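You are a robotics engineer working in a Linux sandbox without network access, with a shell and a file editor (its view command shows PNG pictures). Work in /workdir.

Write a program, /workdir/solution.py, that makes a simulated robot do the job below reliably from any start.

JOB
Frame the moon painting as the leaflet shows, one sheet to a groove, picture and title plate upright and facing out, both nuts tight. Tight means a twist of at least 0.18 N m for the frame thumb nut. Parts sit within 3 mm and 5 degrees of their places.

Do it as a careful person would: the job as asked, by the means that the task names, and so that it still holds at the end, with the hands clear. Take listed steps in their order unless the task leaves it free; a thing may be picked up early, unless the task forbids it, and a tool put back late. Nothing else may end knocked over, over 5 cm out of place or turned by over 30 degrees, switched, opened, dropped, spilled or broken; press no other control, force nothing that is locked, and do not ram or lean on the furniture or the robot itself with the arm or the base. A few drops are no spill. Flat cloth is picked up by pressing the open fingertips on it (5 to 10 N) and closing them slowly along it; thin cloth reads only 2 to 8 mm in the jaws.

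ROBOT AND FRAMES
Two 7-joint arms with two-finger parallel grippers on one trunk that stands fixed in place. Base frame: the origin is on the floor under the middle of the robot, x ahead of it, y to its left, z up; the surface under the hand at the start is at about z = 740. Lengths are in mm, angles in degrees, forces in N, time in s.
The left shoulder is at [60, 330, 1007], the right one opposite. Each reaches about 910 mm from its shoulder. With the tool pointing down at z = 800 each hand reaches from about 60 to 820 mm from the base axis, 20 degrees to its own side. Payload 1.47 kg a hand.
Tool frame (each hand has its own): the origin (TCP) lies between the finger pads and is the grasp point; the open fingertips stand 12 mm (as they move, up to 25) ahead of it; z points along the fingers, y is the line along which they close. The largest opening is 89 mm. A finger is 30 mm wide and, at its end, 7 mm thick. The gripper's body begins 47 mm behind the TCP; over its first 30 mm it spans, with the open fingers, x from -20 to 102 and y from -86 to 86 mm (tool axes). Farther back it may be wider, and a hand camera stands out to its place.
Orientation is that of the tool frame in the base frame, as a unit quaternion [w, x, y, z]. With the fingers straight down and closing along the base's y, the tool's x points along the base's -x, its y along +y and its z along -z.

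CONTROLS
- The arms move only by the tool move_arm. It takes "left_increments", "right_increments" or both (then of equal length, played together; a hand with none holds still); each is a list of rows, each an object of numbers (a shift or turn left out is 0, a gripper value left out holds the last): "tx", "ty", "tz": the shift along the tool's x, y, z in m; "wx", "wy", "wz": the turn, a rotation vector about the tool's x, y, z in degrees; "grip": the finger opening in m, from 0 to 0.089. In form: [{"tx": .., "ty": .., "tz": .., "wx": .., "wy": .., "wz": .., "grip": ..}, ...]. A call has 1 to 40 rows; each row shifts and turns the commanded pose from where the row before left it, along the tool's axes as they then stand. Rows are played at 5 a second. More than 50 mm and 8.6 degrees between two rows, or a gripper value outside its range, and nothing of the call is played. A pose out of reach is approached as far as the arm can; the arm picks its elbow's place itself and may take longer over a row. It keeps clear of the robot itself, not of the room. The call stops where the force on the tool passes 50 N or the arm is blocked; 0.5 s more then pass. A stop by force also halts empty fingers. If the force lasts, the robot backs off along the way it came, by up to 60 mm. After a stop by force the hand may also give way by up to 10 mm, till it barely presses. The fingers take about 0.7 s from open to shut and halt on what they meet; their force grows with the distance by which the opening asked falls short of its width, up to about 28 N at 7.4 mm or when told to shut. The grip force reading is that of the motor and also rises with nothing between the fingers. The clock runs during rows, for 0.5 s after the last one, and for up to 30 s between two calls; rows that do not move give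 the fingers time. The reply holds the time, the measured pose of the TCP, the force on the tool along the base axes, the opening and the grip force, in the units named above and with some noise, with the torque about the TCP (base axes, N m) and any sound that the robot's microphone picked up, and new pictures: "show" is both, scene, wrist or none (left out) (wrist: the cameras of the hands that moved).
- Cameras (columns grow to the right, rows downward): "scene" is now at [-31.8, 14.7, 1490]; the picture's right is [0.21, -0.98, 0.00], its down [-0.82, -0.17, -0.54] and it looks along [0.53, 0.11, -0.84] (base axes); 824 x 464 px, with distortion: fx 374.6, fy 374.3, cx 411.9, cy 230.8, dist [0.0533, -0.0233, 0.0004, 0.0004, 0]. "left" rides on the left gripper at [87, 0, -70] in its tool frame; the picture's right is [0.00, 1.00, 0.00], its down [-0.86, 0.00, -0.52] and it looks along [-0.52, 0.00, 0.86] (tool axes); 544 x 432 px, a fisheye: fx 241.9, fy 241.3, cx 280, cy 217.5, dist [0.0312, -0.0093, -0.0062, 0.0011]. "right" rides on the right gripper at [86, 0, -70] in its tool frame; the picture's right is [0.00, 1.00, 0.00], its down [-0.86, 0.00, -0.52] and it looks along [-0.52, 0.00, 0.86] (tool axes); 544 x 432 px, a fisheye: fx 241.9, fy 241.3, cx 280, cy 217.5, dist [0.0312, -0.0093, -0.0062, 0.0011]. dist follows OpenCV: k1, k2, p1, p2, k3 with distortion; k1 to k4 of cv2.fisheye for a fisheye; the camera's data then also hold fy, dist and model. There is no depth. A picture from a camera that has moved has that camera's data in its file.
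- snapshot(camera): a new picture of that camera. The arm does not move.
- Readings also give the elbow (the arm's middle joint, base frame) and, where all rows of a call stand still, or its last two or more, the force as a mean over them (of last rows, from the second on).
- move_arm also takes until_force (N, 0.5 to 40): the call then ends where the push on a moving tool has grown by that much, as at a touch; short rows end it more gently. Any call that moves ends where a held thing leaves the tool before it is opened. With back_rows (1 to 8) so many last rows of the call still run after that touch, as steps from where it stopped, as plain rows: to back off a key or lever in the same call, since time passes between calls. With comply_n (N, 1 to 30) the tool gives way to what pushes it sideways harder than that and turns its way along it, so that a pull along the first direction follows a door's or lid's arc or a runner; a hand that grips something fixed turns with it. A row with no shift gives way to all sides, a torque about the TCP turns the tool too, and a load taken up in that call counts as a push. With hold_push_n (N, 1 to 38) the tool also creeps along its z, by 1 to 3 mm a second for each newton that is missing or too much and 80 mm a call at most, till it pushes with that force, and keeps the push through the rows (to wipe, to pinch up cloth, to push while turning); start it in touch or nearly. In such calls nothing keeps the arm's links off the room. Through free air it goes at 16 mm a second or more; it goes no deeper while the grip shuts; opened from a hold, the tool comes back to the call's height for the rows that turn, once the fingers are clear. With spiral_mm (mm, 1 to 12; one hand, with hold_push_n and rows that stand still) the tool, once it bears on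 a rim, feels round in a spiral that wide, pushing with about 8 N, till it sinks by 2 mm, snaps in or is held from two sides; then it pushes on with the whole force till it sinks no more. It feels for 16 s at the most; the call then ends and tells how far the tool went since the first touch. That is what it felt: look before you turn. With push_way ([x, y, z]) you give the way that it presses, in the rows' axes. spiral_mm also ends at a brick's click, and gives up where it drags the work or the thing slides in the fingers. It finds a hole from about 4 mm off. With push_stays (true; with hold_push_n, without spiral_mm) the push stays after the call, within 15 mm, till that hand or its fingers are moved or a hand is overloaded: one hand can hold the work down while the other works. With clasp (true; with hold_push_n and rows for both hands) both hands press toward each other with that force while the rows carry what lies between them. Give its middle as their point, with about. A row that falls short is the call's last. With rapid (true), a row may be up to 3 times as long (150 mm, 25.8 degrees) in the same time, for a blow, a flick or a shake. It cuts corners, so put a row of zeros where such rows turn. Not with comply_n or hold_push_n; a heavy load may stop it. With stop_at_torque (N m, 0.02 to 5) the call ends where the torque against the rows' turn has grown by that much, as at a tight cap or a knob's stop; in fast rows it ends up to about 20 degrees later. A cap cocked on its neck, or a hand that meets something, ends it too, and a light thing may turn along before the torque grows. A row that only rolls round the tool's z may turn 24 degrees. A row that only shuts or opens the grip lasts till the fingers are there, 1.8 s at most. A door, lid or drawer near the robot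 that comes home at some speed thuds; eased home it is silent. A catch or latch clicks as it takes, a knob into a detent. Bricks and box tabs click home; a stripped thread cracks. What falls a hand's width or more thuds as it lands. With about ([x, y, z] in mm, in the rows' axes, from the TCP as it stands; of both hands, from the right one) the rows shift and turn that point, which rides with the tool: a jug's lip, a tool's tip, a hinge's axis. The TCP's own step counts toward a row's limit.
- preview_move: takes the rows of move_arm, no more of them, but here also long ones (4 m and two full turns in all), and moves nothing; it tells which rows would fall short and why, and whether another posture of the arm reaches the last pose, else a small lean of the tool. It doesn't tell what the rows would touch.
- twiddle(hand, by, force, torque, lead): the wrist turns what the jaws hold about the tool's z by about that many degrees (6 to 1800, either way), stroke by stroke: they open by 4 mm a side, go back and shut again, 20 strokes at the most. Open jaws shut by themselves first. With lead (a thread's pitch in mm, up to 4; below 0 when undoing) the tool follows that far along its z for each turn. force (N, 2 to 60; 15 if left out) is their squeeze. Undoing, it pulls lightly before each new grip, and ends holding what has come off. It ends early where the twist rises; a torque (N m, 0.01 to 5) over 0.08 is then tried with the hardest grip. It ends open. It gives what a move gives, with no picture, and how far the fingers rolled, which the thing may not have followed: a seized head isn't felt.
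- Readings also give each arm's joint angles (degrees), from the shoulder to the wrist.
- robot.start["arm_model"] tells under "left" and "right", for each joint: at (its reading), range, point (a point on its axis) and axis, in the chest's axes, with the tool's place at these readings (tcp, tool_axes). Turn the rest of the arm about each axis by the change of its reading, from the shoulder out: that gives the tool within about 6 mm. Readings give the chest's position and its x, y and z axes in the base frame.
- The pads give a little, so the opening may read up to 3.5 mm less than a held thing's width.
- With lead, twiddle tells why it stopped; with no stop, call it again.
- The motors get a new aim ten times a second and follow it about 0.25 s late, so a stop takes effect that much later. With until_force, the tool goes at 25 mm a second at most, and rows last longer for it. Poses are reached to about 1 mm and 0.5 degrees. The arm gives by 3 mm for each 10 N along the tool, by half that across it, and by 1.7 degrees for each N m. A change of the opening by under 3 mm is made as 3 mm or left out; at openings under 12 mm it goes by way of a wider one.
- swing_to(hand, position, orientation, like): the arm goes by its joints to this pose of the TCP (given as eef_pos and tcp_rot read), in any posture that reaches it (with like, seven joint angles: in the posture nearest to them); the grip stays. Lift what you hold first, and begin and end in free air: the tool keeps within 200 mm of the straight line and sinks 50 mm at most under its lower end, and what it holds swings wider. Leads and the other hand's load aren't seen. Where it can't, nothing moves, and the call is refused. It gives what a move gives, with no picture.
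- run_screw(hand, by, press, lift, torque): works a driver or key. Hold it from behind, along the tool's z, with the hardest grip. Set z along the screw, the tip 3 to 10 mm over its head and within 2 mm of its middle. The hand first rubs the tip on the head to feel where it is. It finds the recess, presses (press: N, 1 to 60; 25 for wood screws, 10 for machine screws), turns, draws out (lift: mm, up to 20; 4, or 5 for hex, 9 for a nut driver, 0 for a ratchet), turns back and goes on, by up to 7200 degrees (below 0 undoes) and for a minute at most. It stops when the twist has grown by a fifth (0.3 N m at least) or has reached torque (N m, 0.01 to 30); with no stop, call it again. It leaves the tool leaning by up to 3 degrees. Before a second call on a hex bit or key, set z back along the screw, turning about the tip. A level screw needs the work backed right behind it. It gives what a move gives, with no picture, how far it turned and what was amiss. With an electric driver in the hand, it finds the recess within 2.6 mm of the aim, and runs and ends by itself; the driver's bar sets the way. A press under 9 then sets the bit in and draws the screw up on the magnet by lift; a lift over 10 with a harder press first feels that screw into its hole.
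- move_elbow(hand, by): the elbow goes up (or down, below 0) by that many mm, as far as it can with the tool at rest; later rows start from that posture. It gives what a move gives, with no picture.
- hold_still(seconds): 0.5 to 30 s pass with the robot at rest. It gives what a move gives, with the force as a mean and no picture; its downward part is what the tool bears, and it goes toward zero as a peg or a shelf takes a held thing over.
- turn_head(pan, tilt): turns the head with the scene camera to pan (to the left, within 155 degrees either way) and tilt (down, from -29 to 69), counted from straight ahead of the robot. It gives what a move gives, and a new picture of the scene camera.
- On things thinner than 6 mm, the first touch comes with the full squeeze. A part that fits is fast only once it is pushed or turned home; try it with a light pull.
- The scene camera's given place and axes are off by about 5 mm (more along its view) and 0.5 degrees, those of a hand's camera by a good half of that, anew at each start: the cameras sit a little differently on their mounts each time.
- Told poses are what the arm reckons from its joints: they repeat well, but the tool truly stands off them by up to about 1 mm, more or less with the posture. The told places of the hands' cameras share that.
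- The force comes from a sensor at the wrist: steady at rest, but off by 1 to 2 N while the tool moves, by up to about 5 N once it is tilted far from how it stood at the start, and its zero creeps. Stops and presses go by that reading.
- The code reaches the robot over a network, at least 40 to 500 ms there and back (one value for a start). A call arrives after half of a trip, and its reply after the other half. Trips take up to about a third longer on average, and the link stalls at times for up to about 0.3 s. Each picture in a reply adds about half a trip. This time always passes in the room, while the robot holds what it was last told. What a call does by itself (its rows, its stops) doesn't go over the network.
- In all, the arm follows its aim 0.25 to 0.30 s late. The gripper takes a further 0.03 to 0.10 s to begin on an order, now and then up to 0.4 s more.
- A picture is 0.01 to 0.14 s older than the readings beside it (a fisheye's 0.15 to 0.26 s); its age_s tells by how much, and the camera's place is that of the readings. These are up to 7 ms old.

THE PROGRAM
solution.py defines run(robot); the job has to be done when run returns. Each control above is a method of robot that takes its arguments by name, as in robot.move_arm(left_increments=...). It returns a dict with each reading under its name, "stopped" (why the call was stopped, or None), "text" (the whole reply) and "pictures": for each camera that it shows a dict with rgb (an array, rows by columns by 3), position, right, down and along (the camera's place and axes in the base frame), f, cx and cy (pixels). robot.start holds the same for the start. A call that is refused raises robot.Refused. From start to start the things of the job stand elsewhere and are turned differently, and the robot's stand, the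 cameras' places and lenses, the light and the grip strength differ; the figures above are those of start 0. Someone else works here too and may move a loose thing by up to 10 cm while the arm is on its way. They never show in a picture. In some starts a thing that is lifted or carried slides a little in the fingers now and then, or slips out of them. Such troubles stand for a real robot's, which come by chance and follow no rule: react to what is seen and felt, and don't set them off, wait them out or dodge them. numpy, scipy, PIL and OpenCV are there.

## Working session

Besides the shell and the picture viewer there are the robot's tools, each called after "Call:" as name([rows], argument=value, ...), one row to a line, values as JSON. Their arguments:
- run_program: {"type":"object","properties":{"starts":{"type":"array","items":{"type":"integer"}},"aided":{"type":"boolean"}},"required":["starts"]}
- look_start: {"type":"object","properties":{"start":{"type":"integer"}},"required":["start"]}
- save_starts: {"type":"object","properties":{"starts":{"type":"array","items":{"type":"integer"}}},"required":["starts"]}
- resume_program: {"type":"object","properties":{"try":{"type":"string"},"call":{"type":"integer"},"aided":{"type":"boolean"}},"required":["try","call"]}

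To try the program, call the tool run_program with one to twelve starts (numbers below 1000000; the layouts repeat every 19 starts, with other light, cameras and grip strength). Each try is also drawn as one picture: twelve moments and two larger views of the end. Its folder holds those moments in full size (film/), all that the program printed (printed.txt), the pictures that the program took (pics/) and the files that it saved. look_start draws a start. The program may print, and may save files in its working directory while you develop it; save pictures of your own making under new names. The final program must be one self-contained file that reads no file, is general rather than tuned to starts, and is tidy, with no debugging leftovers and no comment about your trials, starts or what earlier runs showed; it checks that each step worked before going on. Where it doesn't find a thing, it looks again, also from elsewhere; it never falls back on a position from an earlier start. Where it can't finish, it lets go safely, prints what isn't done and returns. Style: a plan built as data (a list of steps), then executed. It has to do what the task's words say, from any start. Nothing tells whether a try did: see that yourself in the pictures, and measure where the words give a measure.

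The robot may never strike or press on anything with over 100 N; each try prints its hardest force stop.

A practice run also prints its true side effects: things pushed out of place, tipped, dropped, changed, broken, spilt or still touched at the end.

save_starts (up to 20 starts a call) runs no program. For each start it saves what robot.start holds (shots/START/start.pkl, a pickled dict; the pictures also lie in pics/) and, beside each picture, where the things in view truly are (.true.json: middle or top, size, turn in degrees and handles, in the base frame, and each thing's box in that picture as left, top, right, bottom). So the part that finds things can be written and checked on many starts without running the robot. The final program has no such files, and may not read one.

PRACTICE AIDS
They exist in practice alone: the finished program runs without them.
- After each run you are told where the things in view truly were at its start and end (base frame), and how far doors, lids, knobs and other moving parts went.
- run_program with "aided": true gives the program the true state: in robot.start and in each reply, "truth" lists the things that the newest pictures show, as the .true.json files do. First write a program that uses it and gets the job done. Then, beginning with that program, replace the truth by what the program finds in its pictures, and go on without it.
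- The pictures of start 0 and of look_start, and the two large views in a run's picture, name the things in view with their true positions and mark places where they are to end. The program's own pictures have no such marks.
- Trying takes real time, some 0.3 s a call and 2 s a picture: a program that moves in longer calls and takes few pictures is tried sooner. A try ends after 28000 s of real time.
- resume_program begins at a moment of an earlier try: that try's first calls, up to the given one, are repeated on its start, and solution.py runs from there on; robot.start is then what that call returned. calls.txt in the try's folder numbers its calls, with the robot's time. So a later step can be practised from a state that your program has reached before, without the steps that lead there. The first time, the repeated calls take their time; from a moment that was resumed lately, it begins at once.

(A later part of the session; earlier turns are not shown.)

```bash
cd /workdir && cat src/30_vision.py src/35_board.py
```

```text
# ---------------------------------------------------------------- pictures and the edge fit

class View:
    """A picture with its camera. For a hand's camera, tool is the hand's pose and mount the camera's on it."""

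    def __init__(self, picture, mount=None, opening=None):
        self.picture = picture
        axes = np.array([picture['right'], picture['down'], picture['along']], float).T
        self.told = pose(Rotation.from_matrix(axes).as_matrix(), picture['position'])
        self.mount, self.opening = mount, opening
        self.tool = None if mount is None else self.told @ inverse(mount.told)
        self.rgb = np.ascontiguousarray(picture['rgb'], np.uint8)
        self.lab = cv2.cvtColor(self.rgb.astype(np.float32) / 255, cv2.COLOR_RGB2Lab)
        self.valid = self.clear_pixels()
        self.blockers = [] if mount is None else [box.at(self.tool) for box in finger_boxes(opening)]

    @property
    def camera(self):
        return self.told if self.mount is None else self.told @ self.mount.error

    @property
    def eye(self):
        return self.camera[:3, 3]

    def clear_pixels(self):
        """The pixels that show the room: inside the lens's circle and not on the gripper's body."""
        height, width = self.rgb.shape[:2]
        v, u = np.mgrid[:height, :width]
        clear = (u > 2) & (v > 2) & (u < width - 3) & (v < height - 3)
        if self.mount is not None:
            clear &= np.hypot(u - self.picture['cx'], v - self.picture['cy']) < 1.08 * self.picture['f']
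            clear &= v < self.picture['cy'] + 0.58 * self.picture['f']
        return clear.astype(np.uint8)

    def pixels(self, q):
        """Where points given in the camera's frame lie in the picture."""
        p, k = self.picture, self.picture['dist']
        if p['model'] == 'fisheye':
            r = np.hypot(q[..., 0], q[..., 1]) + 1e-9
            theta = np.minimum(np.arctan2(r, q[..., 2]), 1.45)
            t = theta * theta
            scale = theta * (1 + t * (k[0] + t * (k[1] + t * (k[2] + t * k[3])))) / r
            x, y = q[..., 0] * scale, q[..., 1] * scale
        else:
            depth = np.maximum(q[..., 2], 1.0)
            a, b = np.clip(q[..., 0] / depth, -1.6, 1.6), np.clip(q[..., 1] / depth, -1.2, 1.2)
            t = a * a + b * b
            scale = 1 + t * (k[0] + t * (k[1] + t * k[4]))
            x = a * scale + 2 * k[2] * a * b + k[3] * (t + 2 * a * a)
            y = b * scale + k[2] * (t + 2 * b * b) + 2 * k[3] * a * b
        return np.stack([p['f'] * x + p['cx'], p['fy'] * y + p['cy']], -1)

    def project(self, points):
        return self.pixels(place(inverse(self.camera), points))

    def without(self, boxes):
        """A mask of the pixels that show neither the fingers nor any of the boxes."""
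        clear = self.valid.copy()
        for box in (*self.blockers, *boxes):
            outline = self.project(box.grown(1).skin(max(8.0, box.half.max() / 4)))
            cv2.fillConvexPoly(clear, cv2.convexHull(outline.round().astype(np.int32)), 0)
        return clear

    def shows(self, points, blockers=()):
        """Which of the points lie in plain view."""
        seen = sample(self.valid, self.project(points), cv2.INTER_NEAREST) > 0
        for box in (*self.blockers, *blockers):
            seen &= ~box.hides(self.eye, points)
        return seen


class Mount:
    """Where a hand's camera is told to sit on the tool, and by how much it is found to be off."""

    def __init__(self, tool, picture):
        self.told = inverse(tool) @ View(picture).told
        self.error = np.eye(4)


def sample(image, pixels, method=cv2.INTER_LINEAR):
    """The image's values at any array of pixel positions, zero outside it."""
    shape, width = pixels.shape[:-1], 1024
    flat = pixels.reshape(-1, 2).astype(np.float32)
    padded = np.vstack([flat, np.zeros((width - len(flat) % width, 2), np.float32)])
    values = cv2.remap(image, padded.reshape(-1, width, 2), None, method)
    return values.reshape(-1, *image.shape[2:])[:len(flat)].reshape(shape + image.shape[2:])


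class Term:
    """Edges to be matched in one view. where(x) is the thing's pose in the camera's frame for the unknowns x."""

    def __init__(self, view, edges, where, blockers=(), weight=1.0, colour=(1.0, 2.0, 1.5), least=1.0):
        self.view, self.edges, self.where, self.blockers = view, edges, where, blockers
        self.weight, self.colour, self.least = weight, np.float32(colour), least
        self.points = self.normals = self.found = self.strength = None

    def match(self, x, reach):
        """Look for the picture's edge across each model edge, up to reach pixels away."""
        view, T = self.view, self.where(x)
        points, along = self.edges.seen_from(inverse(T)[:3, 3])
        keep = view.shows(place(view.camera @ T, points), self.blockers)
        self.points, along = points[keep], along[keep]
        centres = view.pixels(place(T, self.points))
        along = unit(view.pixels(place(T, self.points + 0.2 * along)) - centres)
        self.normals = along[:, ::-1] * (1, -1)
        steps = np.arange(-reach - 1.0, reach + 1.01, 0.5)
        spots = centres[:, None] + steps[:, None] * self.normals[:, None]
        profile = sum(sample(view.lab, spots + d * along[:, None]) for d in (-1.5, -0.5, 0.5, 1.5)) / 4
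        slope = np.linalg.norm((profile[:, 3:] - profile[:, :-3]) * self.colour, axis=2) / 1.5
        slope = np.concatenate([slope[:, :1], (slope[:, 1:] + slope[:, :-1]) / 2, slope[:, -1:]], 1)
        steps = steps[1:-1]
        peak = (slope[:, 1:-1] >= slope[:, :-2]) & (slope[:, 1:-1] > slope[:, 2:])
        merit = peak * np.minimum(slope[:, 1:-1], 8 + 0.2 * slope[:, 1:-1]) / (1 + (steps[1:-1] / reach) ** 2)
        best, rows = merit.argmax(1) + 1, np.arange(len(centres))
        before, at, after = (slope[rows, best + d] for d in (-1, 0, 1))
        offset = steps[best] + 0.25 * np.clip((before - after) / np.minimum(before - 2 * at + after, -1e-6), -1, 1)
        self.found = centres + offset[:, None] * self.normals
        self.strength = np.clip((at - self.least) / (3 * self.least), 0, 1) * (merit.max(1, initial=0) > 0)

    def misses(self, x):
        return ((self.view.pixels(place(self.where(x), self.points)) - self.found) * self.normals).sum(1)


class Fit:
    """The unknowns x that lay the terms' edges on those of the pictures. spread is their likely size."""

    def __init__(self, terms, spread, reaches=(8, 5, 3, 2, 2)):
        spread = np.asarray(spread, float)
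        self.terms, self.x = terms, np.zeros(len(spread))
        for reach in reaches:
            for term in terms:
                term.match(self.x, reach)
            slopes = np.vstack([self.slopes(term) for term in terms])
            trust = np.concatenate([term.strength * term.weight for term in terms])
            misses, start = np.concatenate([term.misses(self.x) for term in terms]), self.x
            for scale in (0.6 * reach, 0.35 * reach, 0.25 * reach, 0.25 * reach):
                weights = trust / (1 + ((misses + slopes @ (self.x - start)) / scale) ** 2) ** 2 / (1 + scale) ** 2
                normal = slopes.T @ (slopes * weights[:, None]) + np.diag(spread ** -2.0)
                self.x = start - np.linalg.solve(normal, slopes.T @ (weights * misses) + start / spread ** 2)
        self.doubt = np.sqrt(np.diag(np.linalg.inv(normal)))
        self.hits = [term.strength * (np.abs(term.misses(self.x)) < 0.9) for term in terms]
        self.count = sum(len(hits) for hits in self.hits)
        self.support = float(sum(hits.sum() for hits in self.hits) / max(self.count, 1))

    def slopes(self, term):
        base, T = term.misses(self.x), term.where(self.x)
        slopes = np.zeros((len(base), len(self.x)))
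        for i, step in enumerate(np.eye(len(self.x)) * 0.01):
            if not np.array_equal(term.where(self.x + step), T):
                slopes[:, i] = (term.misses(self.x + step) - base) / 0.01
        return slopes


# ---------------------------------------------------------------- finding the board

def find_board(views):
    """The board's rough pose: the rectangle that is least warm against the table round it. None if there is none."""
    points = grid(np.arange(-100, 1000, 4), np.arange(-900, 1000, 4), [TABLE_HEIGHT - BOARD.low[2]])[:, :, 0]
    total, count = np.zeros((2, *points.shape[:2]), np.float32)
    for view in views:
        rgb = sample(view.rgb, view.project(points)) + 4.0
        seen = view.shows(points)
        total += seen * np.clip((rgb[..., 0] - rgb[..., 2]) / rgb.sum(2), -0.05, 0.25)
        count += seen
    patch = grid(np.arange(-400, 401, 4), np.arange(-460, 461, 4), [0])[:, :, 0]
    best = (0.04, None)
    for yaw in range(-30, 31):
        off = (np.abs(place(turn(Z, -yaw), patch)) - BOARD.half)[..., :2].max(2)
        rings = [np.float32((off * side > 2) & (off * side < 16)) for side in (1, -1)]
        (outside, seen_out), (inside, seen_in) = (
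            [cv2.filter2D(np.float32(plan), -1, ring / ring.sum(), borderType=cv2.BORDER_CONSTANT)
             for plan in (total / np.maximum(count, 1), count > 0)] for ring in rings)
        score = (outside / (seen_out + 0.01) - inside / (seen_in + 0.01)) * np.minimum(seen_out, seen_in)
        where = np.unravel_index(score.argmax(), score.shape)
        if score[where] > best[0]:
            best = (score[where], level(*points[where], yaw))
    return best[1]


def calibrate(views, board):
    """Fit the board, the foot and the mounts of the hand cameras to the views. Gives the two poses and the support."""
    mounts = list(dict.fromkeys(view.mount for view in views))
    first_view = 7 + 6 * len(mounts)

    def camera(x, number):
        view = views[number]
        own, slip = 7 + 6 * mounts.index(view.mount), first_view + 3 * number
        return shift(*x[slip:slip + 3]) @ view.camera @ nudge(x[own:own + 6])

    foot = board @ FOOT_ON_BOARD
    for reaches in ((14, 10, 6, 4), (8, 5, 3), (3, 2, 2)):
        standing = [FOOT.at(foot)] + [SHEET.at(board @ stand.T @ shift(z=52)).grown(5) for stand in SHEET_STANDS]
        terms = []
        for number, view in enumerate(views):
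            terms.append(Term(view, BOARD.edges, lambda x, n=number: inverse(camera(x, n)) @ board @ level(*x[:4]), standing))
            if reaches[0] < 10:
                terms.append(Term(view, FOOT.edges, lambda x, n=number: inverse(camera(x, n)) @ foot @ level(*x[4:6], x[2], x[6]),
                                  standing[1:]))
        fit = Fit(terms, [10, 10, 4, 2, 5, 5, 2] + [3, 3, 3, 0.4, 0.4, 0.4] * len(mounts) + [0.7] * 3 * len(views), reaches)
        for number, mount in enumerate(mounts):
            mount.error = mount.error @ nudge(fit.x[7 + 6 * number:13 + 6 * number])
        board = board @ level(*fit.x[:4])
        foot = board @ FOOT_ON_BOARD if reaches[0] >= 10 else foot @ level(*fit.x[4:6], fit.x[2], fit.x[6])
    return board, foot, fit.support
```

```bash
cd /workdir && cat src/40_search.py src/42_fallen.py src/45_parts.py src/50_hand.py src/55_grasps.py
```

```text
# ---------------------------------------------------------------- searching for loose things by colour

def tints(view, board):
    """Each pixel's redness, yellowness and lightness, relative to the board's colour in this picture."""
    points = place(board, grid(np.arange(-150, 151, 10), np.arange(-390, 391, 10), [0]).reshape(-1, 3))
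    logs = np.log(cv2.GaussianBlur(view.rgb.astype(np.float32), (0, 0), 0.6) + 6)
    seen = sample(logs, view.project(points[view.shows(points)]))
    if len(seen) < 20:
        seen = logs[view.valid > 0]
    warmth = seen[:, 0] - seen[:, 1]
    red, green, blue = np.moveaxis(logs - np.median(seen[warmth <= np.percentile(warmth, 60)], 0), 2, 0)
    return red - green, green - blue, green


def walnut(redness, yellowness, lightness):
    brown = ramp(redness, 0.06, 0.13) * ramp(redness - yellowness, -0.05, 0.01) * ramp(lightness, 0.25, 0.08)
    return np.maximum(brown, ramp(lightness, -0.8, -1.2) * ramp(redness, 0.0, 0.08))


def brass(redness, yellowness, lightness):
    return np.maximum(ramp(yellowness - 1.5 * redness, 0.04, 0.2), 0.6 * ramp(lightness - redness, 0.4, 0.55))


def paper(redness, yellowness, lightness):
    return ramp(lightness, 0.05, 0.25) * ramp(redness + yellowness, 0.33, 0.24)


class Search:
    """Where a colour shows in the views. The known boxes are left out, and nothing can lie in a solid one."""

    def __init__(self, views, colour, board, known=(), solid=()):
        self.views, self.board, self.known, self.maps = views, board, [*known, *solid], []
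        self.chance = np.random.default_rng(0)
        for view in views:
            clear = view.without(known)
            self.maps.append(np.dstack([colour(*tints(view, board)) * clear, clear]).astype(np.float32))

    def share(self, points):
        """For each point, the share of the views that show the colour there."""
        total = sum(sample(image, view.project(points)) for view, image in zip(self.views, self.maps))
        return total[..., 0] / (total[..., 1] + 0.3)

    def contrast(self, edges, poses, depth):
        """For each pose of a shape, how much more of the colour lies just inside its outline than outside."""
        points, _, first, second = np.split(edges.rows, 4, axis=1)
        out = depth * unit(first + second)
        turns, centres = poses[:, :3, :3], poses[:, :3, 3]
        probes = np.float32(np.stack([points - out, points + out])[:, None] @ turns.transpose(0, 2, 1) + centres[:, None])
        total, count = np.zeros((2, len(poses)))
        for view, image in zip(self.views, self.maps):
            eyes = ((view.eye - centres)[:, None] @ turns)[:, 0]
            a, b = (eyes @ normal.T > (normal * points).sum(1) for normal in (first, second))
            i, j = np.nonzero(a != b)
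            inside, outside = sample(image, view.project(probes[:, i, j]))
            weight = inside[:, 1] * (200 / np.linalg.norm(eyes, axis=1))[i]
            total += np.bincount(i, weight * (inside[:, 0] - outside[:, 0] - 0.3 * (1 - outside[:, 1])), len(poses))
            count += np.bincount(i, weight, len(poses))
        return total / (count + 0.25 * len(points))

    def climb(self, shape, poses, spread, depth):
        """The pose of most contrast that random steps from these lead to, with that contrast."""
        def merits(depth):
            overlap = -clearance(poses, [shape], self.known, 0) if self.known else 0
            return self.contrast(shape.outline, poses, depth) - ramp(overlap, 4, 20)

        for scale in (1.0, 0.8, 0.6, 0.45, 0.3, 0.2, 0.15):
            poses = poses[np.repeat(np.argsort(-merits(max(depth * scale, 2.5)))[:int(3 + 22 * scale)], 16)]
            steps = self.chance.normal(0, scale, (len(poses), 6)) * spread * (np.arange(len(poses)) % 16 > 0)[:, None]
            poses = poses @ [nudge(step) for step in steps]
        scores = merits(2.5)
        return float(scores.max()), poses[scores.argmax()]

    def best_poses(self, shape, region, count):
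        """Poses of a shape near the places in the region that are fullest of the colour, the best first."""
        half = shape.half
        cell, levers = 0.7 * min(half.min(), 6.0), np.sqrt(half @ half - half ** 2)
        points = place(region.T, grid(*[np.arange(a, b, cell) for a, b in zip(region.low, region.high)]))
        weights = ndimage.uniform_filter(self.share(points) ** 4, 3).astype(float).clip(0)
        for box in self.known:
            weights[weights > 0] *= box.gap(points[weights > 0]) > 5
        found = []
        while len(found) < count and weights.max() > 0.03:
            away = np.linalg.norm(points - points[np.unravel_index(weights.argmax(), weights.shape)], axis=-1)
            near = away < half.max() + 10
            poses = np.tile(np.eye(4), (1500, 1, 1))
            poses[:, :3, 3] = self.chance.choice(points[near], 1500, p=weights[near] / weights[near].sum())
            poses[:, :3, :3] = Rotation.random(1500, self.chance).as_matrix()
            for up, resting in enumerate(np.split(poses[:600], 3)):
                yaws = Rotation.from_rotvec(self.chance.uniform(0, 6.3, (200, 1)) * Z).as_matrix()
                resting[:, :3, :3] = yaws @ np.roll(np.eye(3), 2 - up, 0)
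                resting[:, 2, 3] = self.board[2, 3] + half[up]
            found.append(self.climb(shape, poses, np.r_[2 + half / 7, 290 / levers], min(0.6 * half.min(), 6.0)))
            weights[(shape.at(found[-1][1]).gap(points) < 12) | (away < 20)] = 0
        return sorted(found, key=lambda entry: -entry[0])


def find_leaflet(views, board):
    """The pose of the leaflet, which stands beyond the board. None if it is not seen."""
    search = Search(views, paper, board)
    places = grid(np.arange(170, 430, 20), np.arange(-300, 301, 30), [BOARD.low[2]], np.arange(-40, 41, 10)).reshape(-1, 4)
    score, T = search.climb(LEAFLET, board @ [level(*where) for where in places], vec(8, 12, 0, 0, 0, 4), 20)
    return T if score > 0.15 else None


class OutlineSearch(Search):
    """Where the views show straight edges of any colour, other than those of the board and the known boxes."""

    WAYS = 12                       # the directions of an edge that are told apart

    def __init__(self, views, board, known):
        self.views, self.known, self.maps = views, [], []
        self.chance = np.random.default_rng(0)
        corners = place(board, grid((-160, 160), (-400, 400), (0,)).reshape(4, 3)[[0, 1, 3, 2, 0]])
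        for view in views:
            clear = view.without(known)
            rims = view.project(np.linspace(corners[:-1], corners[1:], 60, axis=1))
            cv2.polylines(clear, rims.round().astype(np.int32), False, 0, 4)
            self.maps.append((self.edge_distances(view, clear), clear))

    def edge_distances(self, view, clear):
        """For each direction, how far each pixel is from an edge that runs that way."""
        lab = cv2.GaussianBlur(view.lab * np.float32((1, 2, 1.5)), (0, 0), 0.8)
        down, right = np.gradient(lab, axis=(0, 1))
        v, u = np.mgrid[-8:9, -8:9]
        ways = [(np.cos(a), np.sin(a)) for a in np.arange(self.WAYS) * np.pi / self.WAYS]
        steps = []
        for c, s in ways:
            kernel = np.exp(-((u * c + v * s) / 5) ** 2 - ((v * c - u * s) / 0.6) ** 2)
            steps.append(np.linalg.norm(cv2.filter2D(np.float32(down * c - right * s), -1, kernel / kernel.sum()), axis=2))
        strongest = cv2.dilate(np.max(steps, 0), np.ones((5, 5)))
        edges = [(step > 0.5) & (step > 0.85 * strongest) & (clear > 0) for step in steps]
        return np.array([cv2.distanceTransform(np.uint8(~edge), cv2.DIST_L2, 3) for edge in edges])

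    def contrast(self, edges, poses, depth):
        """For each pose of a flat shape, the share of its rim that lies within depth pixels of an edge."""
        points, along, _, _ = np.split(edges.rows[edges.points[:, 0] < 0], 4, axis=1)
        probes = np.float32(np.stack([points, points + along])[:, None] @ poses[:, :3, :3].transpose(0, 2, 1) + poses[:, None, :3, 3])
        total, count = np.zeros((2, len(poses)))
        for view, (distances, clear) in zip(self.views, self.maps):
            here, ahead = view.project(probes)
            way = np.round(heading(ahead - here) * self.WAYS / 180).astype(int) % self.WAYS
            u, v = np.moveaxis(np.clip(here.round().astype(int), 0, np.array(clear.shape[::-1]) - 1), 2, 0)
            face_on = np.abs((unit(view.eye - poses[:, :3, 3]) * poses[:, :3, 0]).sum(1))
            weight = clear[v, u] * ramp(face_on, 0, 0.3)[:, None]
            total += (weight * ramp(distances[way, v, u], 1.5 * depth, 0)).sum(1)
            count += weight.sum(1)
        return total / (count + 0.5 * len(points))

    def landings(self, shape, dropped, floor, scatter, count=20000):
        """Poses in which a flat thing may have come to rest after a fall from a pose."""
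        chance = self.chance
        tilts = np.where(chance.random(count) < 0.65, chance.normal(90, 12, count), chance.uniform(0, 180, count))
        angles = np.c_[heading(dropped[:3, 1]) - 90 + chance.normal(0, scatter / 2.5, count), tilts, chance.normal(0, scatter / 10, count)]
        poses = np.tile(np.eye(4), (count, 1, 1))
        poses[:, :3, :3] = Rotation.from_euler('ZYZ', angles, degrees=True).as_matrix()
        poses[:, 2, 3] = floor - lowest(shape, poses) + chance.uniform(-8, 16, count).clip(0)
        poses[:, :2, 3] = dropped[:2, 3] + chance.normal(0, scatter, (count, 2))
        return poses


def find_fallen(shape, dropped, views, blockers, board):
    """The pose and the support of a sheet or the plate that has fallen from a pose."""
    views = nearest_views(views, levelled(dropped, board[2, 3]), 6)
    search, best = OutlineSearch(views, board, blockers), (dropped, 0.0)
    for scatter in (25, 40, 40, 60, 60, 90, 90, 130, 130):
        poses = search.landings(shape, dropped, board[2, 3], scatter)
        rough = search.climb(shape, poses, np.r_[5, 5, 5, vec(3, 6, 5) * (70 / shape.half[1]) ** 0.5], 8)[1]
        T, fit = locate(shape.edges, rough, views, blockers, (3, 3, 3, 4, 4, 4), (4, 3, 2, 2))
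        merit = search.contrast(shape.outline, T[None], 2.0)[0]
        if merit > best[1] and lowest(shape, T) > board[2, 3] + BOARD.low[2] - 3:
            best = (T, merit)
        if best[1] > 0.7:
            break
    return best


# ---------------------------------------------------------------- locating the parts

def locate(edges, T, views, blockers, spread, reaches=(8, 5, 3, 2, 2), pivot=None):
    """The pose near T that lays the edges on those of the views, and the fit.

    spread tells how far it may be off: shifts and turns in the pivot's frame, else in the room's axes.
    """
    pivot = pose(None, T[:3, 3]) if pivot is None else pivot
    rest, slips = inverse(pivot) @ T, len(views) > 1

    def in_view(number):
        seen = inverse(views[number].camera) @ pivot
        return lambda x: seen @ nudge(x[:6] + (np.r_[x[6 + 3 * number:9 + 3 * number], 0, 0, 0] if slips else 0)) @ rest

    terms = [Term(view, edges, in_view(number), blockers) for number, view in enumerate(views)]
    fit = Fit(terms, [*spread] + [0.5] * 3 * len(views) * slips, reaches)
    return pivot @ nudge(fit.x[:6]) @ rest, fit


def at_height(T, z, eye):
    """The pose slid along the line of sight to a height. One view tells a small thing's distance poorly."""
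    return pose(T[:3, :3], eye + (T[:3, 3] - eye) * (z - eye[2]) / (T[2, 3] - eye[2]))


def nearest_views(views, T, count):
    views = [view for view in views if view.shows(T[None, :3, 3])[0]]
    return sorted(views, key=lambda view: distance(view.camera, T))[:count]


def laid_flat(shape, T, board):
    """The pose next to T in which the shape lies on a face, on the board or on the table beside it."""
    up = 2 if shape is NUT or shape is RAIL else int(np.abs(T[2, :3]).argmax())
    way = T[:3, up] * np.sign(T[2, up])
    flat = turn(unit(np.cross(way, Z)), np.degrees(np.arccos(min(way[2], 1.0)))) @ pose(T[:3, :3])
    on_board = (np.abs(BOARD.at(board).local(T[:3, 3]))[:2] < BOARD.high[:2]).all()
    return shift(T[0, 3], T[1, 3], board[2, 3] + shape.half[up] + (0 if on_board else BOARD.low[2])) @ flat


def pin_down(shape, rough, views, blockers, board):
    """The exact pose of a loose part and its support. It lies flat unless the views speak against that."""
    flat, fit = locate(shape.edges, laid_flat(shape, rough, board), views, blockers, (4, 4, 0.5, 0.2, 0.2, 8))
    best = (flat, fit.support, fit.support + 0.08)
    if fit.support < 0.85:
        if shape is NUT:
            starts = [pose(None, rough[:3, 3]) @ turn(Z, yaw) @ turn(Y, lean) for yaw in range(0, 360, 45) for lean in (25, 50, 75)]
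        else:
            starts = [rough @ turn(axis, by) for axis, by in ((Z, 0), (Z, 30), (Z, -30), (Z, 90), (X, 10), (X, -10), (Y, 10), (Y, -10))]
        for start in starts:
            T, fit = locate(shape.edges, start, views, blockers, (4, 4, 4, 8, 8, 8), (6, 4, 3, 2, 2))
            if fit.support > best[2]:
                best = (T, fit.support, fit.support)
    return best[:2]


def ribbing(views, T, face, blockers):
    """How strongly a face of a side (+1 or -1 along its x) is striped by grooves. None if it is not seen."""
    across = np.arange(-13, 13, 0.5)
    points = place(T, grid([12.5 * face], across, np.arange(-48, 49, 4))[0])
    wave = np.exp(2j * np.pi * across / (GROOVES[0] - GROOVES[1])) * np.hanning(len(across))
    strengths = []
    for view in views:
        pixels = view.project(points)
        seen = view.shows(points, blockers).all(0) & (face * unit(view.eye - points[0]) @ T[:3, 0] > 0.2)
        along = unit(np.gradient(pixels[0], axis=0))[:, ::-1] * (1, -1)
        seen &= np.abs(((pixels[-1] - pixels[0]) * along).sum(1)) > 14
        if seen.sum() > 5:
            shade = np.log(sample(view.rgb.mean(2, dtype=np.float32), pixels[:, seen]) + 8).mean(1)
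            strengths.append(abs((shade - shade.mean()) @ wave) / np.abs(wave).sum())
    return float(np.mean(sorted(strengths)[-2:])) if strengths else None


# ---------------------------------------------------------------- moving a hand

DOWN = turn(Y, 180)                 # fingers down, the hand's camera toward the robot


class Trouble(Exception):
    """A step did not go as planned."""


class Slipped(Trouble):
    """The held thing has left the fingers."""


def pointing_down(x, y, z, yaw, pitch=0.0):
    """A pose of the tool. Pitch leans it over to its camera's side."""
    return level(x, y, z, yaw) @ turn(Y, -pitch) @ DOWN


def twist(T):
    """The yaw that a tool, or each of them, would have if it were set upright by the shortest way."""
    x, z = T[..., :3, 0], T[..., :3, 2]
    return heading(-x - x[..., 2:] / (1.000001 - z[..., 2:]) * z)


def lean(T):
    """The rotation vector that leans an upright tool over to this one."""
    return unit(np.cross(-Z, T[:3, 2])) * tilt(T @ DOWN)


def between(S, T, step=40.0, extra_twist=0.0):
    """Poses along the straight way from S to T, the last being T."""
    first, last = (np.r_[P[:3, 3], lean(P)] for P in (S, T))
    by = wrap(twist(T) - twist(S)) + extra_twist
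    count = int(max(distance(S, T) / step, (abs(by) + np.linalg.norm(last[3:] - first[3:])) / 7.5)) + 1
    return [nudge(first + s * (last - first)) @ turn(Z, twist(S) + s * by) @ DOWN for s in np.arange(1, count + 1) / count]


def rows_through(start, poses):
    rows = []
    for T in poses:
        values = step_of(inverse(start) @ T) / (1000, 1000, 1000, 1, 1, 1)
        rows.append({key: float(value) for key, value in zip(('tx', 'ty', 'tz', 'wx', 'wy', 'wz'), values)})
        start = T
    return rows


class Hand:
    """One arm with its gripper and camera."""

    ARM_LENGTH, WRIST_BEHIND, WRIST_OFFSET = 649.0, 247.0, 76.0

    def __init__(self, robot, name):
        self.robot, self.name, self.reply = robot, name, robot.start
        self.sign = 1 if name == 'left' else -1
        self.mount = Mount(self.pose, robot.start['pictures'][name])
        self.shoulder = vec(*robot.start['chest position']) + robot.start['arm_model'][name]['point'][0]
        self.rest = shift(*self.shoulder) @ pointing_down(220, 240 * self.sign, 90, 130 * self.sign)
        self.aim, self.trust = self.pose, 1     # the commanded pose, and the number of readings it rests on

    def reading(self, key):
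        return np.array(self.reply[f'{self.name}_{key}'], float)

    @property
    def pose(self):
        w, x, y, z = self.reading('tcp_rot')
        return pose(Rotation.from_quat([x, y, z, w]).as_matrix(), self.reading('eef_pos'))

    @property
    def opening(self):
        return float(self.reading('opening'))

    @property
    def wrench(self):
        return np.r_[self.reading('contact_force'), self.reading('wrist_torque')]

    # What the arm can reach

    def spare_reach(self, T):
        """By how much the arm is longer than it needs to be for this pose, or for each of these."""
        T = np.asarray(T)
        way = T[..., :3, 2]
        to_wrist = T[..., :3, 3] - self.WRIST_BEHIND * way - self.shoulder
        across = unit(to_wrist - (to_wrist * way).sum(-1, keepdims=True) * way)
        return self.ARM_LENGTH - np.linalg.norm(to_wrist - self.WRIST_OFFSET * across, axis=-1)

    def within_reach(self, T, spare=15.0):
        """The pose, drawn toward the shoulder as far as need be."""
        inward = unit((self.shoulder - T[:3, 3]) * (1, 1, 0))
        poses = [shift(*inward * back) @ T for back in range(0, 500, 5)]
        return poses[int(np.argmax(self.spare_reach(poses) > spare))]

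    def bearing(self, T):
        return heading(T[..., :3, 3] - self.shoulder)

    def roll(self, T):
        """About where the last joint stands at this pose, or at each of these."""
        return (self.sign * (twist(T) - self.bearing(T))) % 360 - 180

    def effort(self, poses):
        """How awkward each pose is for this arm; infinite where it is out of the question."""
        spare, roll, leaning = self.spare_reach(poses), np.abs(self.roll(poses)), tilt(poses @ DOWN)
        effort = 3 * ramp(spare, 70, 10) - spare / 400 + 3 * ramp(roll, 110, 175) + (leaning / 25) ** 2
        return np.where((spare > 10) & (roll < 175) & (leaning < 53), effort, np.inf)

    def winding(self, S, T, roll=None):
        """The whole turn to add on the way from S to T so that the last joint stays in its range."""
        roll = self.roll(S) if roll is None else roll + wrap(self.roll(S) - roll)
        by = self.sign * (self.roll(T) - roll) + wrap(self.bearing(T) - self.bearing(S))
        return 360 * round((by - wrap(twist(T) - twist(S))) / 360)

    @property
    def last_joint(self):
        return self.reading('joint angles')[6]

    def reaches(self, *legs):
        """Whether the robot says that it can go along these lists of poses from where it is."""
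        poses = [leg[i] for leg in legs for i in np.unique(np.linspace(len(leg) - 1, 0, 40 // len(legs)).astype(int))]
        try:
            reply = self.robot.preview_move(**{f'{self.name}_increments': rows_through(self.aim, poses)})
        except self.robot.Refused:
            return False
        return 'fall short' not in reply['text']

    def can_visit(self, stops):
        """Whether the arm can go to these poses one after the other."""
        starts, rolls = [self.pose, *stops[:-1]], [self.last_joint] + [None] * len(stops)
        return self.reaches(*[between(S, T, 80, self.winding(S, T, roll)) for S, T, roll in zip(starts, stops, rolls)])

    # Moves

    def call(self, control, **arguments):
        """One call to the robot. Gives why it stopped, or ''."""
        try:
            self.reply = getattr(self.robot, control)(**arguments)
        except self.robot.Refused as refusal:
            raise Trouble(f'the {self.name} arm refused a move: {refusal}') from None
        self.aim, self.trust = self.pose, 1
        stopped = self.reply['stopped'] or ''
        if 'left the tool' in stopped:
            raise Slipped(f'it slipped out of the {self.name} hand')
        return stopped

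    def play(self, rows, **options):
        return self.call('move_arm', **{f'{self.name}_increments': rows}, **options)

    def stay(self, rows, **options):
        """Play rows that leave the commanded pose as it is."""
        known = self.aim, self.trust
        if not self.play(rows, **options):
            self.aim, self.trust = known

    def look(self):
        self.stay([{}], show='wrist')
        return View(self.reply['pictures'][self.name], self.mount, self.opening)

    def grip(self, opening):
        self.stay([{'grip': opening / 1000}, {}])

    def follow(self, poses, **options):
        """Pass through the poses. True if a touch (until_force) ended the move."""
        for first in range(0, len(poses), 40):
            start, trust, part = self.aim, self.trust, poses[first:first + 40]
            stopped = self.play(rows_through(start, part), **options)
            if "on the row's line" in stopped:
                near, way = min(part, key=lambda T: distance(T, self.pose)), unit((part[-1] - start)[:3, 3])
                self.aim, self.trust = shift(*way * (way @ (self.pose - near)[:3, 3])) @ near, trust
            if 'as much as was asked' in stopped:
                return True
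            if stopped or distance(self.pose, part[-1]) > 12 or angle(self.pose, part[-1]) > 4:
                raise Trouble(f'the {self.name} hand did not get to its pose {stopped}'.strip())
            if distance(self.pose, part[-1]) < 2.5 and angle(self.pose, part[-1]) < 1:
                self.trust = min(trust + 1, 6)
                self.aim = part[-1] @ nudge(step_of(inverse(part[-1]) @ self.pose) / self.trust)
        return False

    def move(self, T, step=40.0):
        self.follow(between(self.aim, T, step))

    def settle(self, T):
        """Go exactly to a pose nearby. The arm falls short along its last way, so that way is straight down."""
        self.follow(between(self.aim, raised(T, 8), 15) + [raised(T, 4), T])

    def touch(self, T, force, step=2.5):
        """Go toward T until something pushes back with the force. True if it did."""
        return self.follow(between(self.aim, T, step), until_force=force)

    def press(self, force, **options):
        """Sink straight down until the tool bears with the force."""
        self.play([{}] * 3, hold_push_n=force, push_way=list(-self.pose[2, :3]), **options)

    def ways(self, goal, boxes, obstacles, passed):
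        """Clear ways to the goal for the boxes on the tool: up, across and down.

        On a long way across they also keep clear of the passed boxes.
        """
        start = self.aim
        ends = clearance([start, goal], boxes, obstacles)
        lowest, extra = max(start[2, 3], goal[2, 3]), self.winding(start, goal, self.last_joint)
        far = np.hypot(*(goal - start)[:2, 3]) > 40 or angle(start, goal) > 20 or extra
        for room, slant in itertools.product((25, 14, 6), (0, 0.7)):
            for rise in range(0, 300, 20):
                up, down = (self.within_reach(shift(*(lowest + rise - T[2, 3]) * (Z - slant * T[:3, 2] * (1, 1, 0))) @ T, 6)
                            for T in (start, goal))
                checks = ((between(start, up, 10), obstacles, min(ends[0] - 1, room)),
                          (between(up, down, 15, extra), obstacles + passed * bool(far), room if far else min(*ends - 1, room)),
                          (between(down, goal, 10), obstacles, min(ends[1] - 1, room)))
                if all(clearance(poses, boxes, others).min() >= need for poses, others, need in checks):
                    yield between(start, up, 20), between(up, down, 35, extra), between(down, goal, 20)
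                    break

    def travel(self, goal, obstacles, passed=(), load=()):
        """Go to the goal clear of the obstacles. False, with no move made, if there is no way."""
        for legs in self.ways(goal, gripper_boxes(self.opening) + list(load), obstacles, list(passed)):
            if self.reaches(*legs):
                self.follow([T for leg in legs for T in leg])
                return True
        return False


# ---------------------------------------------------------------- ways to hold the parts

class Grasp:
    """The tool's pose in a part's frame, the part's width there and the opening to come with."""

    def __init__(self, T, width, opening, pitch, cost):
        self.T, self.width, self.opening, self.pitch, self.cost = T, width, opening, pitch, cost


def grasps(shape, widths, heights, pitches, bites, gaps=(12, 5)):
    """All grasps across the widths (by yaw) whose fingertips pass a point of the shape's axis by a bite.

    Of the heights, bites and gaps the first are the best.
    """
    found, ranked = [], (enumerate(options) for options in (heights, bites, gaps))
    for (yaw, width), pitch, (i, height), (j, bite), (k, gap) in itertools.product(widths.items(), pitches, *ranked):
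        T = pointing_down(0, 0, height, yaw, pitch) @ shift(z=bite - tip_reach(width))
        if clearance([T], GRIPPER_BODY, [shape])[0] > 6:
            cost = 0.7 * i + 0.7 * j + k + 1.5 * (width < max(widths.values()))
            found.append(Grasp(T, width, width + 2 * gap, pitch, cost))
    return found


GRASPS = {SIDE: grasps(SIDE, {0: 36, 180: 36, 90: 25, 270: 25}, (34, 16, -2), range(-120, 121, 15), (8, 0)),
          SHEET: grasps(SHEET, {90: 2, 270: 2}, (52.5,), range(-30, 31, 10), (12,), (13,)),
          RAIL: grasps(RAIL, {90: 40, 270: 40}, (0,), range(-20, 21, 10), (4.5, 2, 0)),
          NUT: grasps(NUT, dict.fromkeys(range(0, 360, 15), 26), (0,), range(-45, 46, 15), (4.5, 1.5, -1.5), (10, 5)),
          PLATE: grasps(PLATE, {0: 60}, (18.8,), (30, 35), (15,), (10,))}


STANDOFF = 65.0                     # the TCP's height over a part when the hand stops to look at it


def lowest(shape, T):
    return (T[..., 2, :3] @ shape.outline.points.T).min(-1) + T[..., 2, 3]


def highest(shape, T):
    return (T[..., 2, :3] @ shape.outline.points.T).max(-1) + T[..., 2, 3]


def backed_off(T, by):
    """The tool, or each of them, drawn back upward in the plane of its fingers."""
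    T = T.copy()
    T[..., :3, 3] += unit(Z - T[..., 2:3, 1] * T[..., :3, 1]) * np.asarray(by)[..., None]
    return T


class Move:
    """A part to be taken by a hand in a grasp and put at a goal, after hovering over it."""

    def __init__(self, part, hand, grasp, goal, hover):
        self.part, self.hand, self.grasp, self.goal, self.hover = part, hand, grasp, goal, hover

    @property
    def pick(self):
        return self.part.pose @ self.grasp.T

    @property
    def standoff(self):
        """How far above the grasp the hand stops to look at the part."""
        return highest(self.part.shape, self.part.pose) - self.pick[2, 3] + STANDOFF

    @property
    def stops(self):
        over, end = backed_off(self.pick, self.standoff), self.goal @ self.grasp.T
        return [over, self.pick, raised(end, self.hover), end]
```

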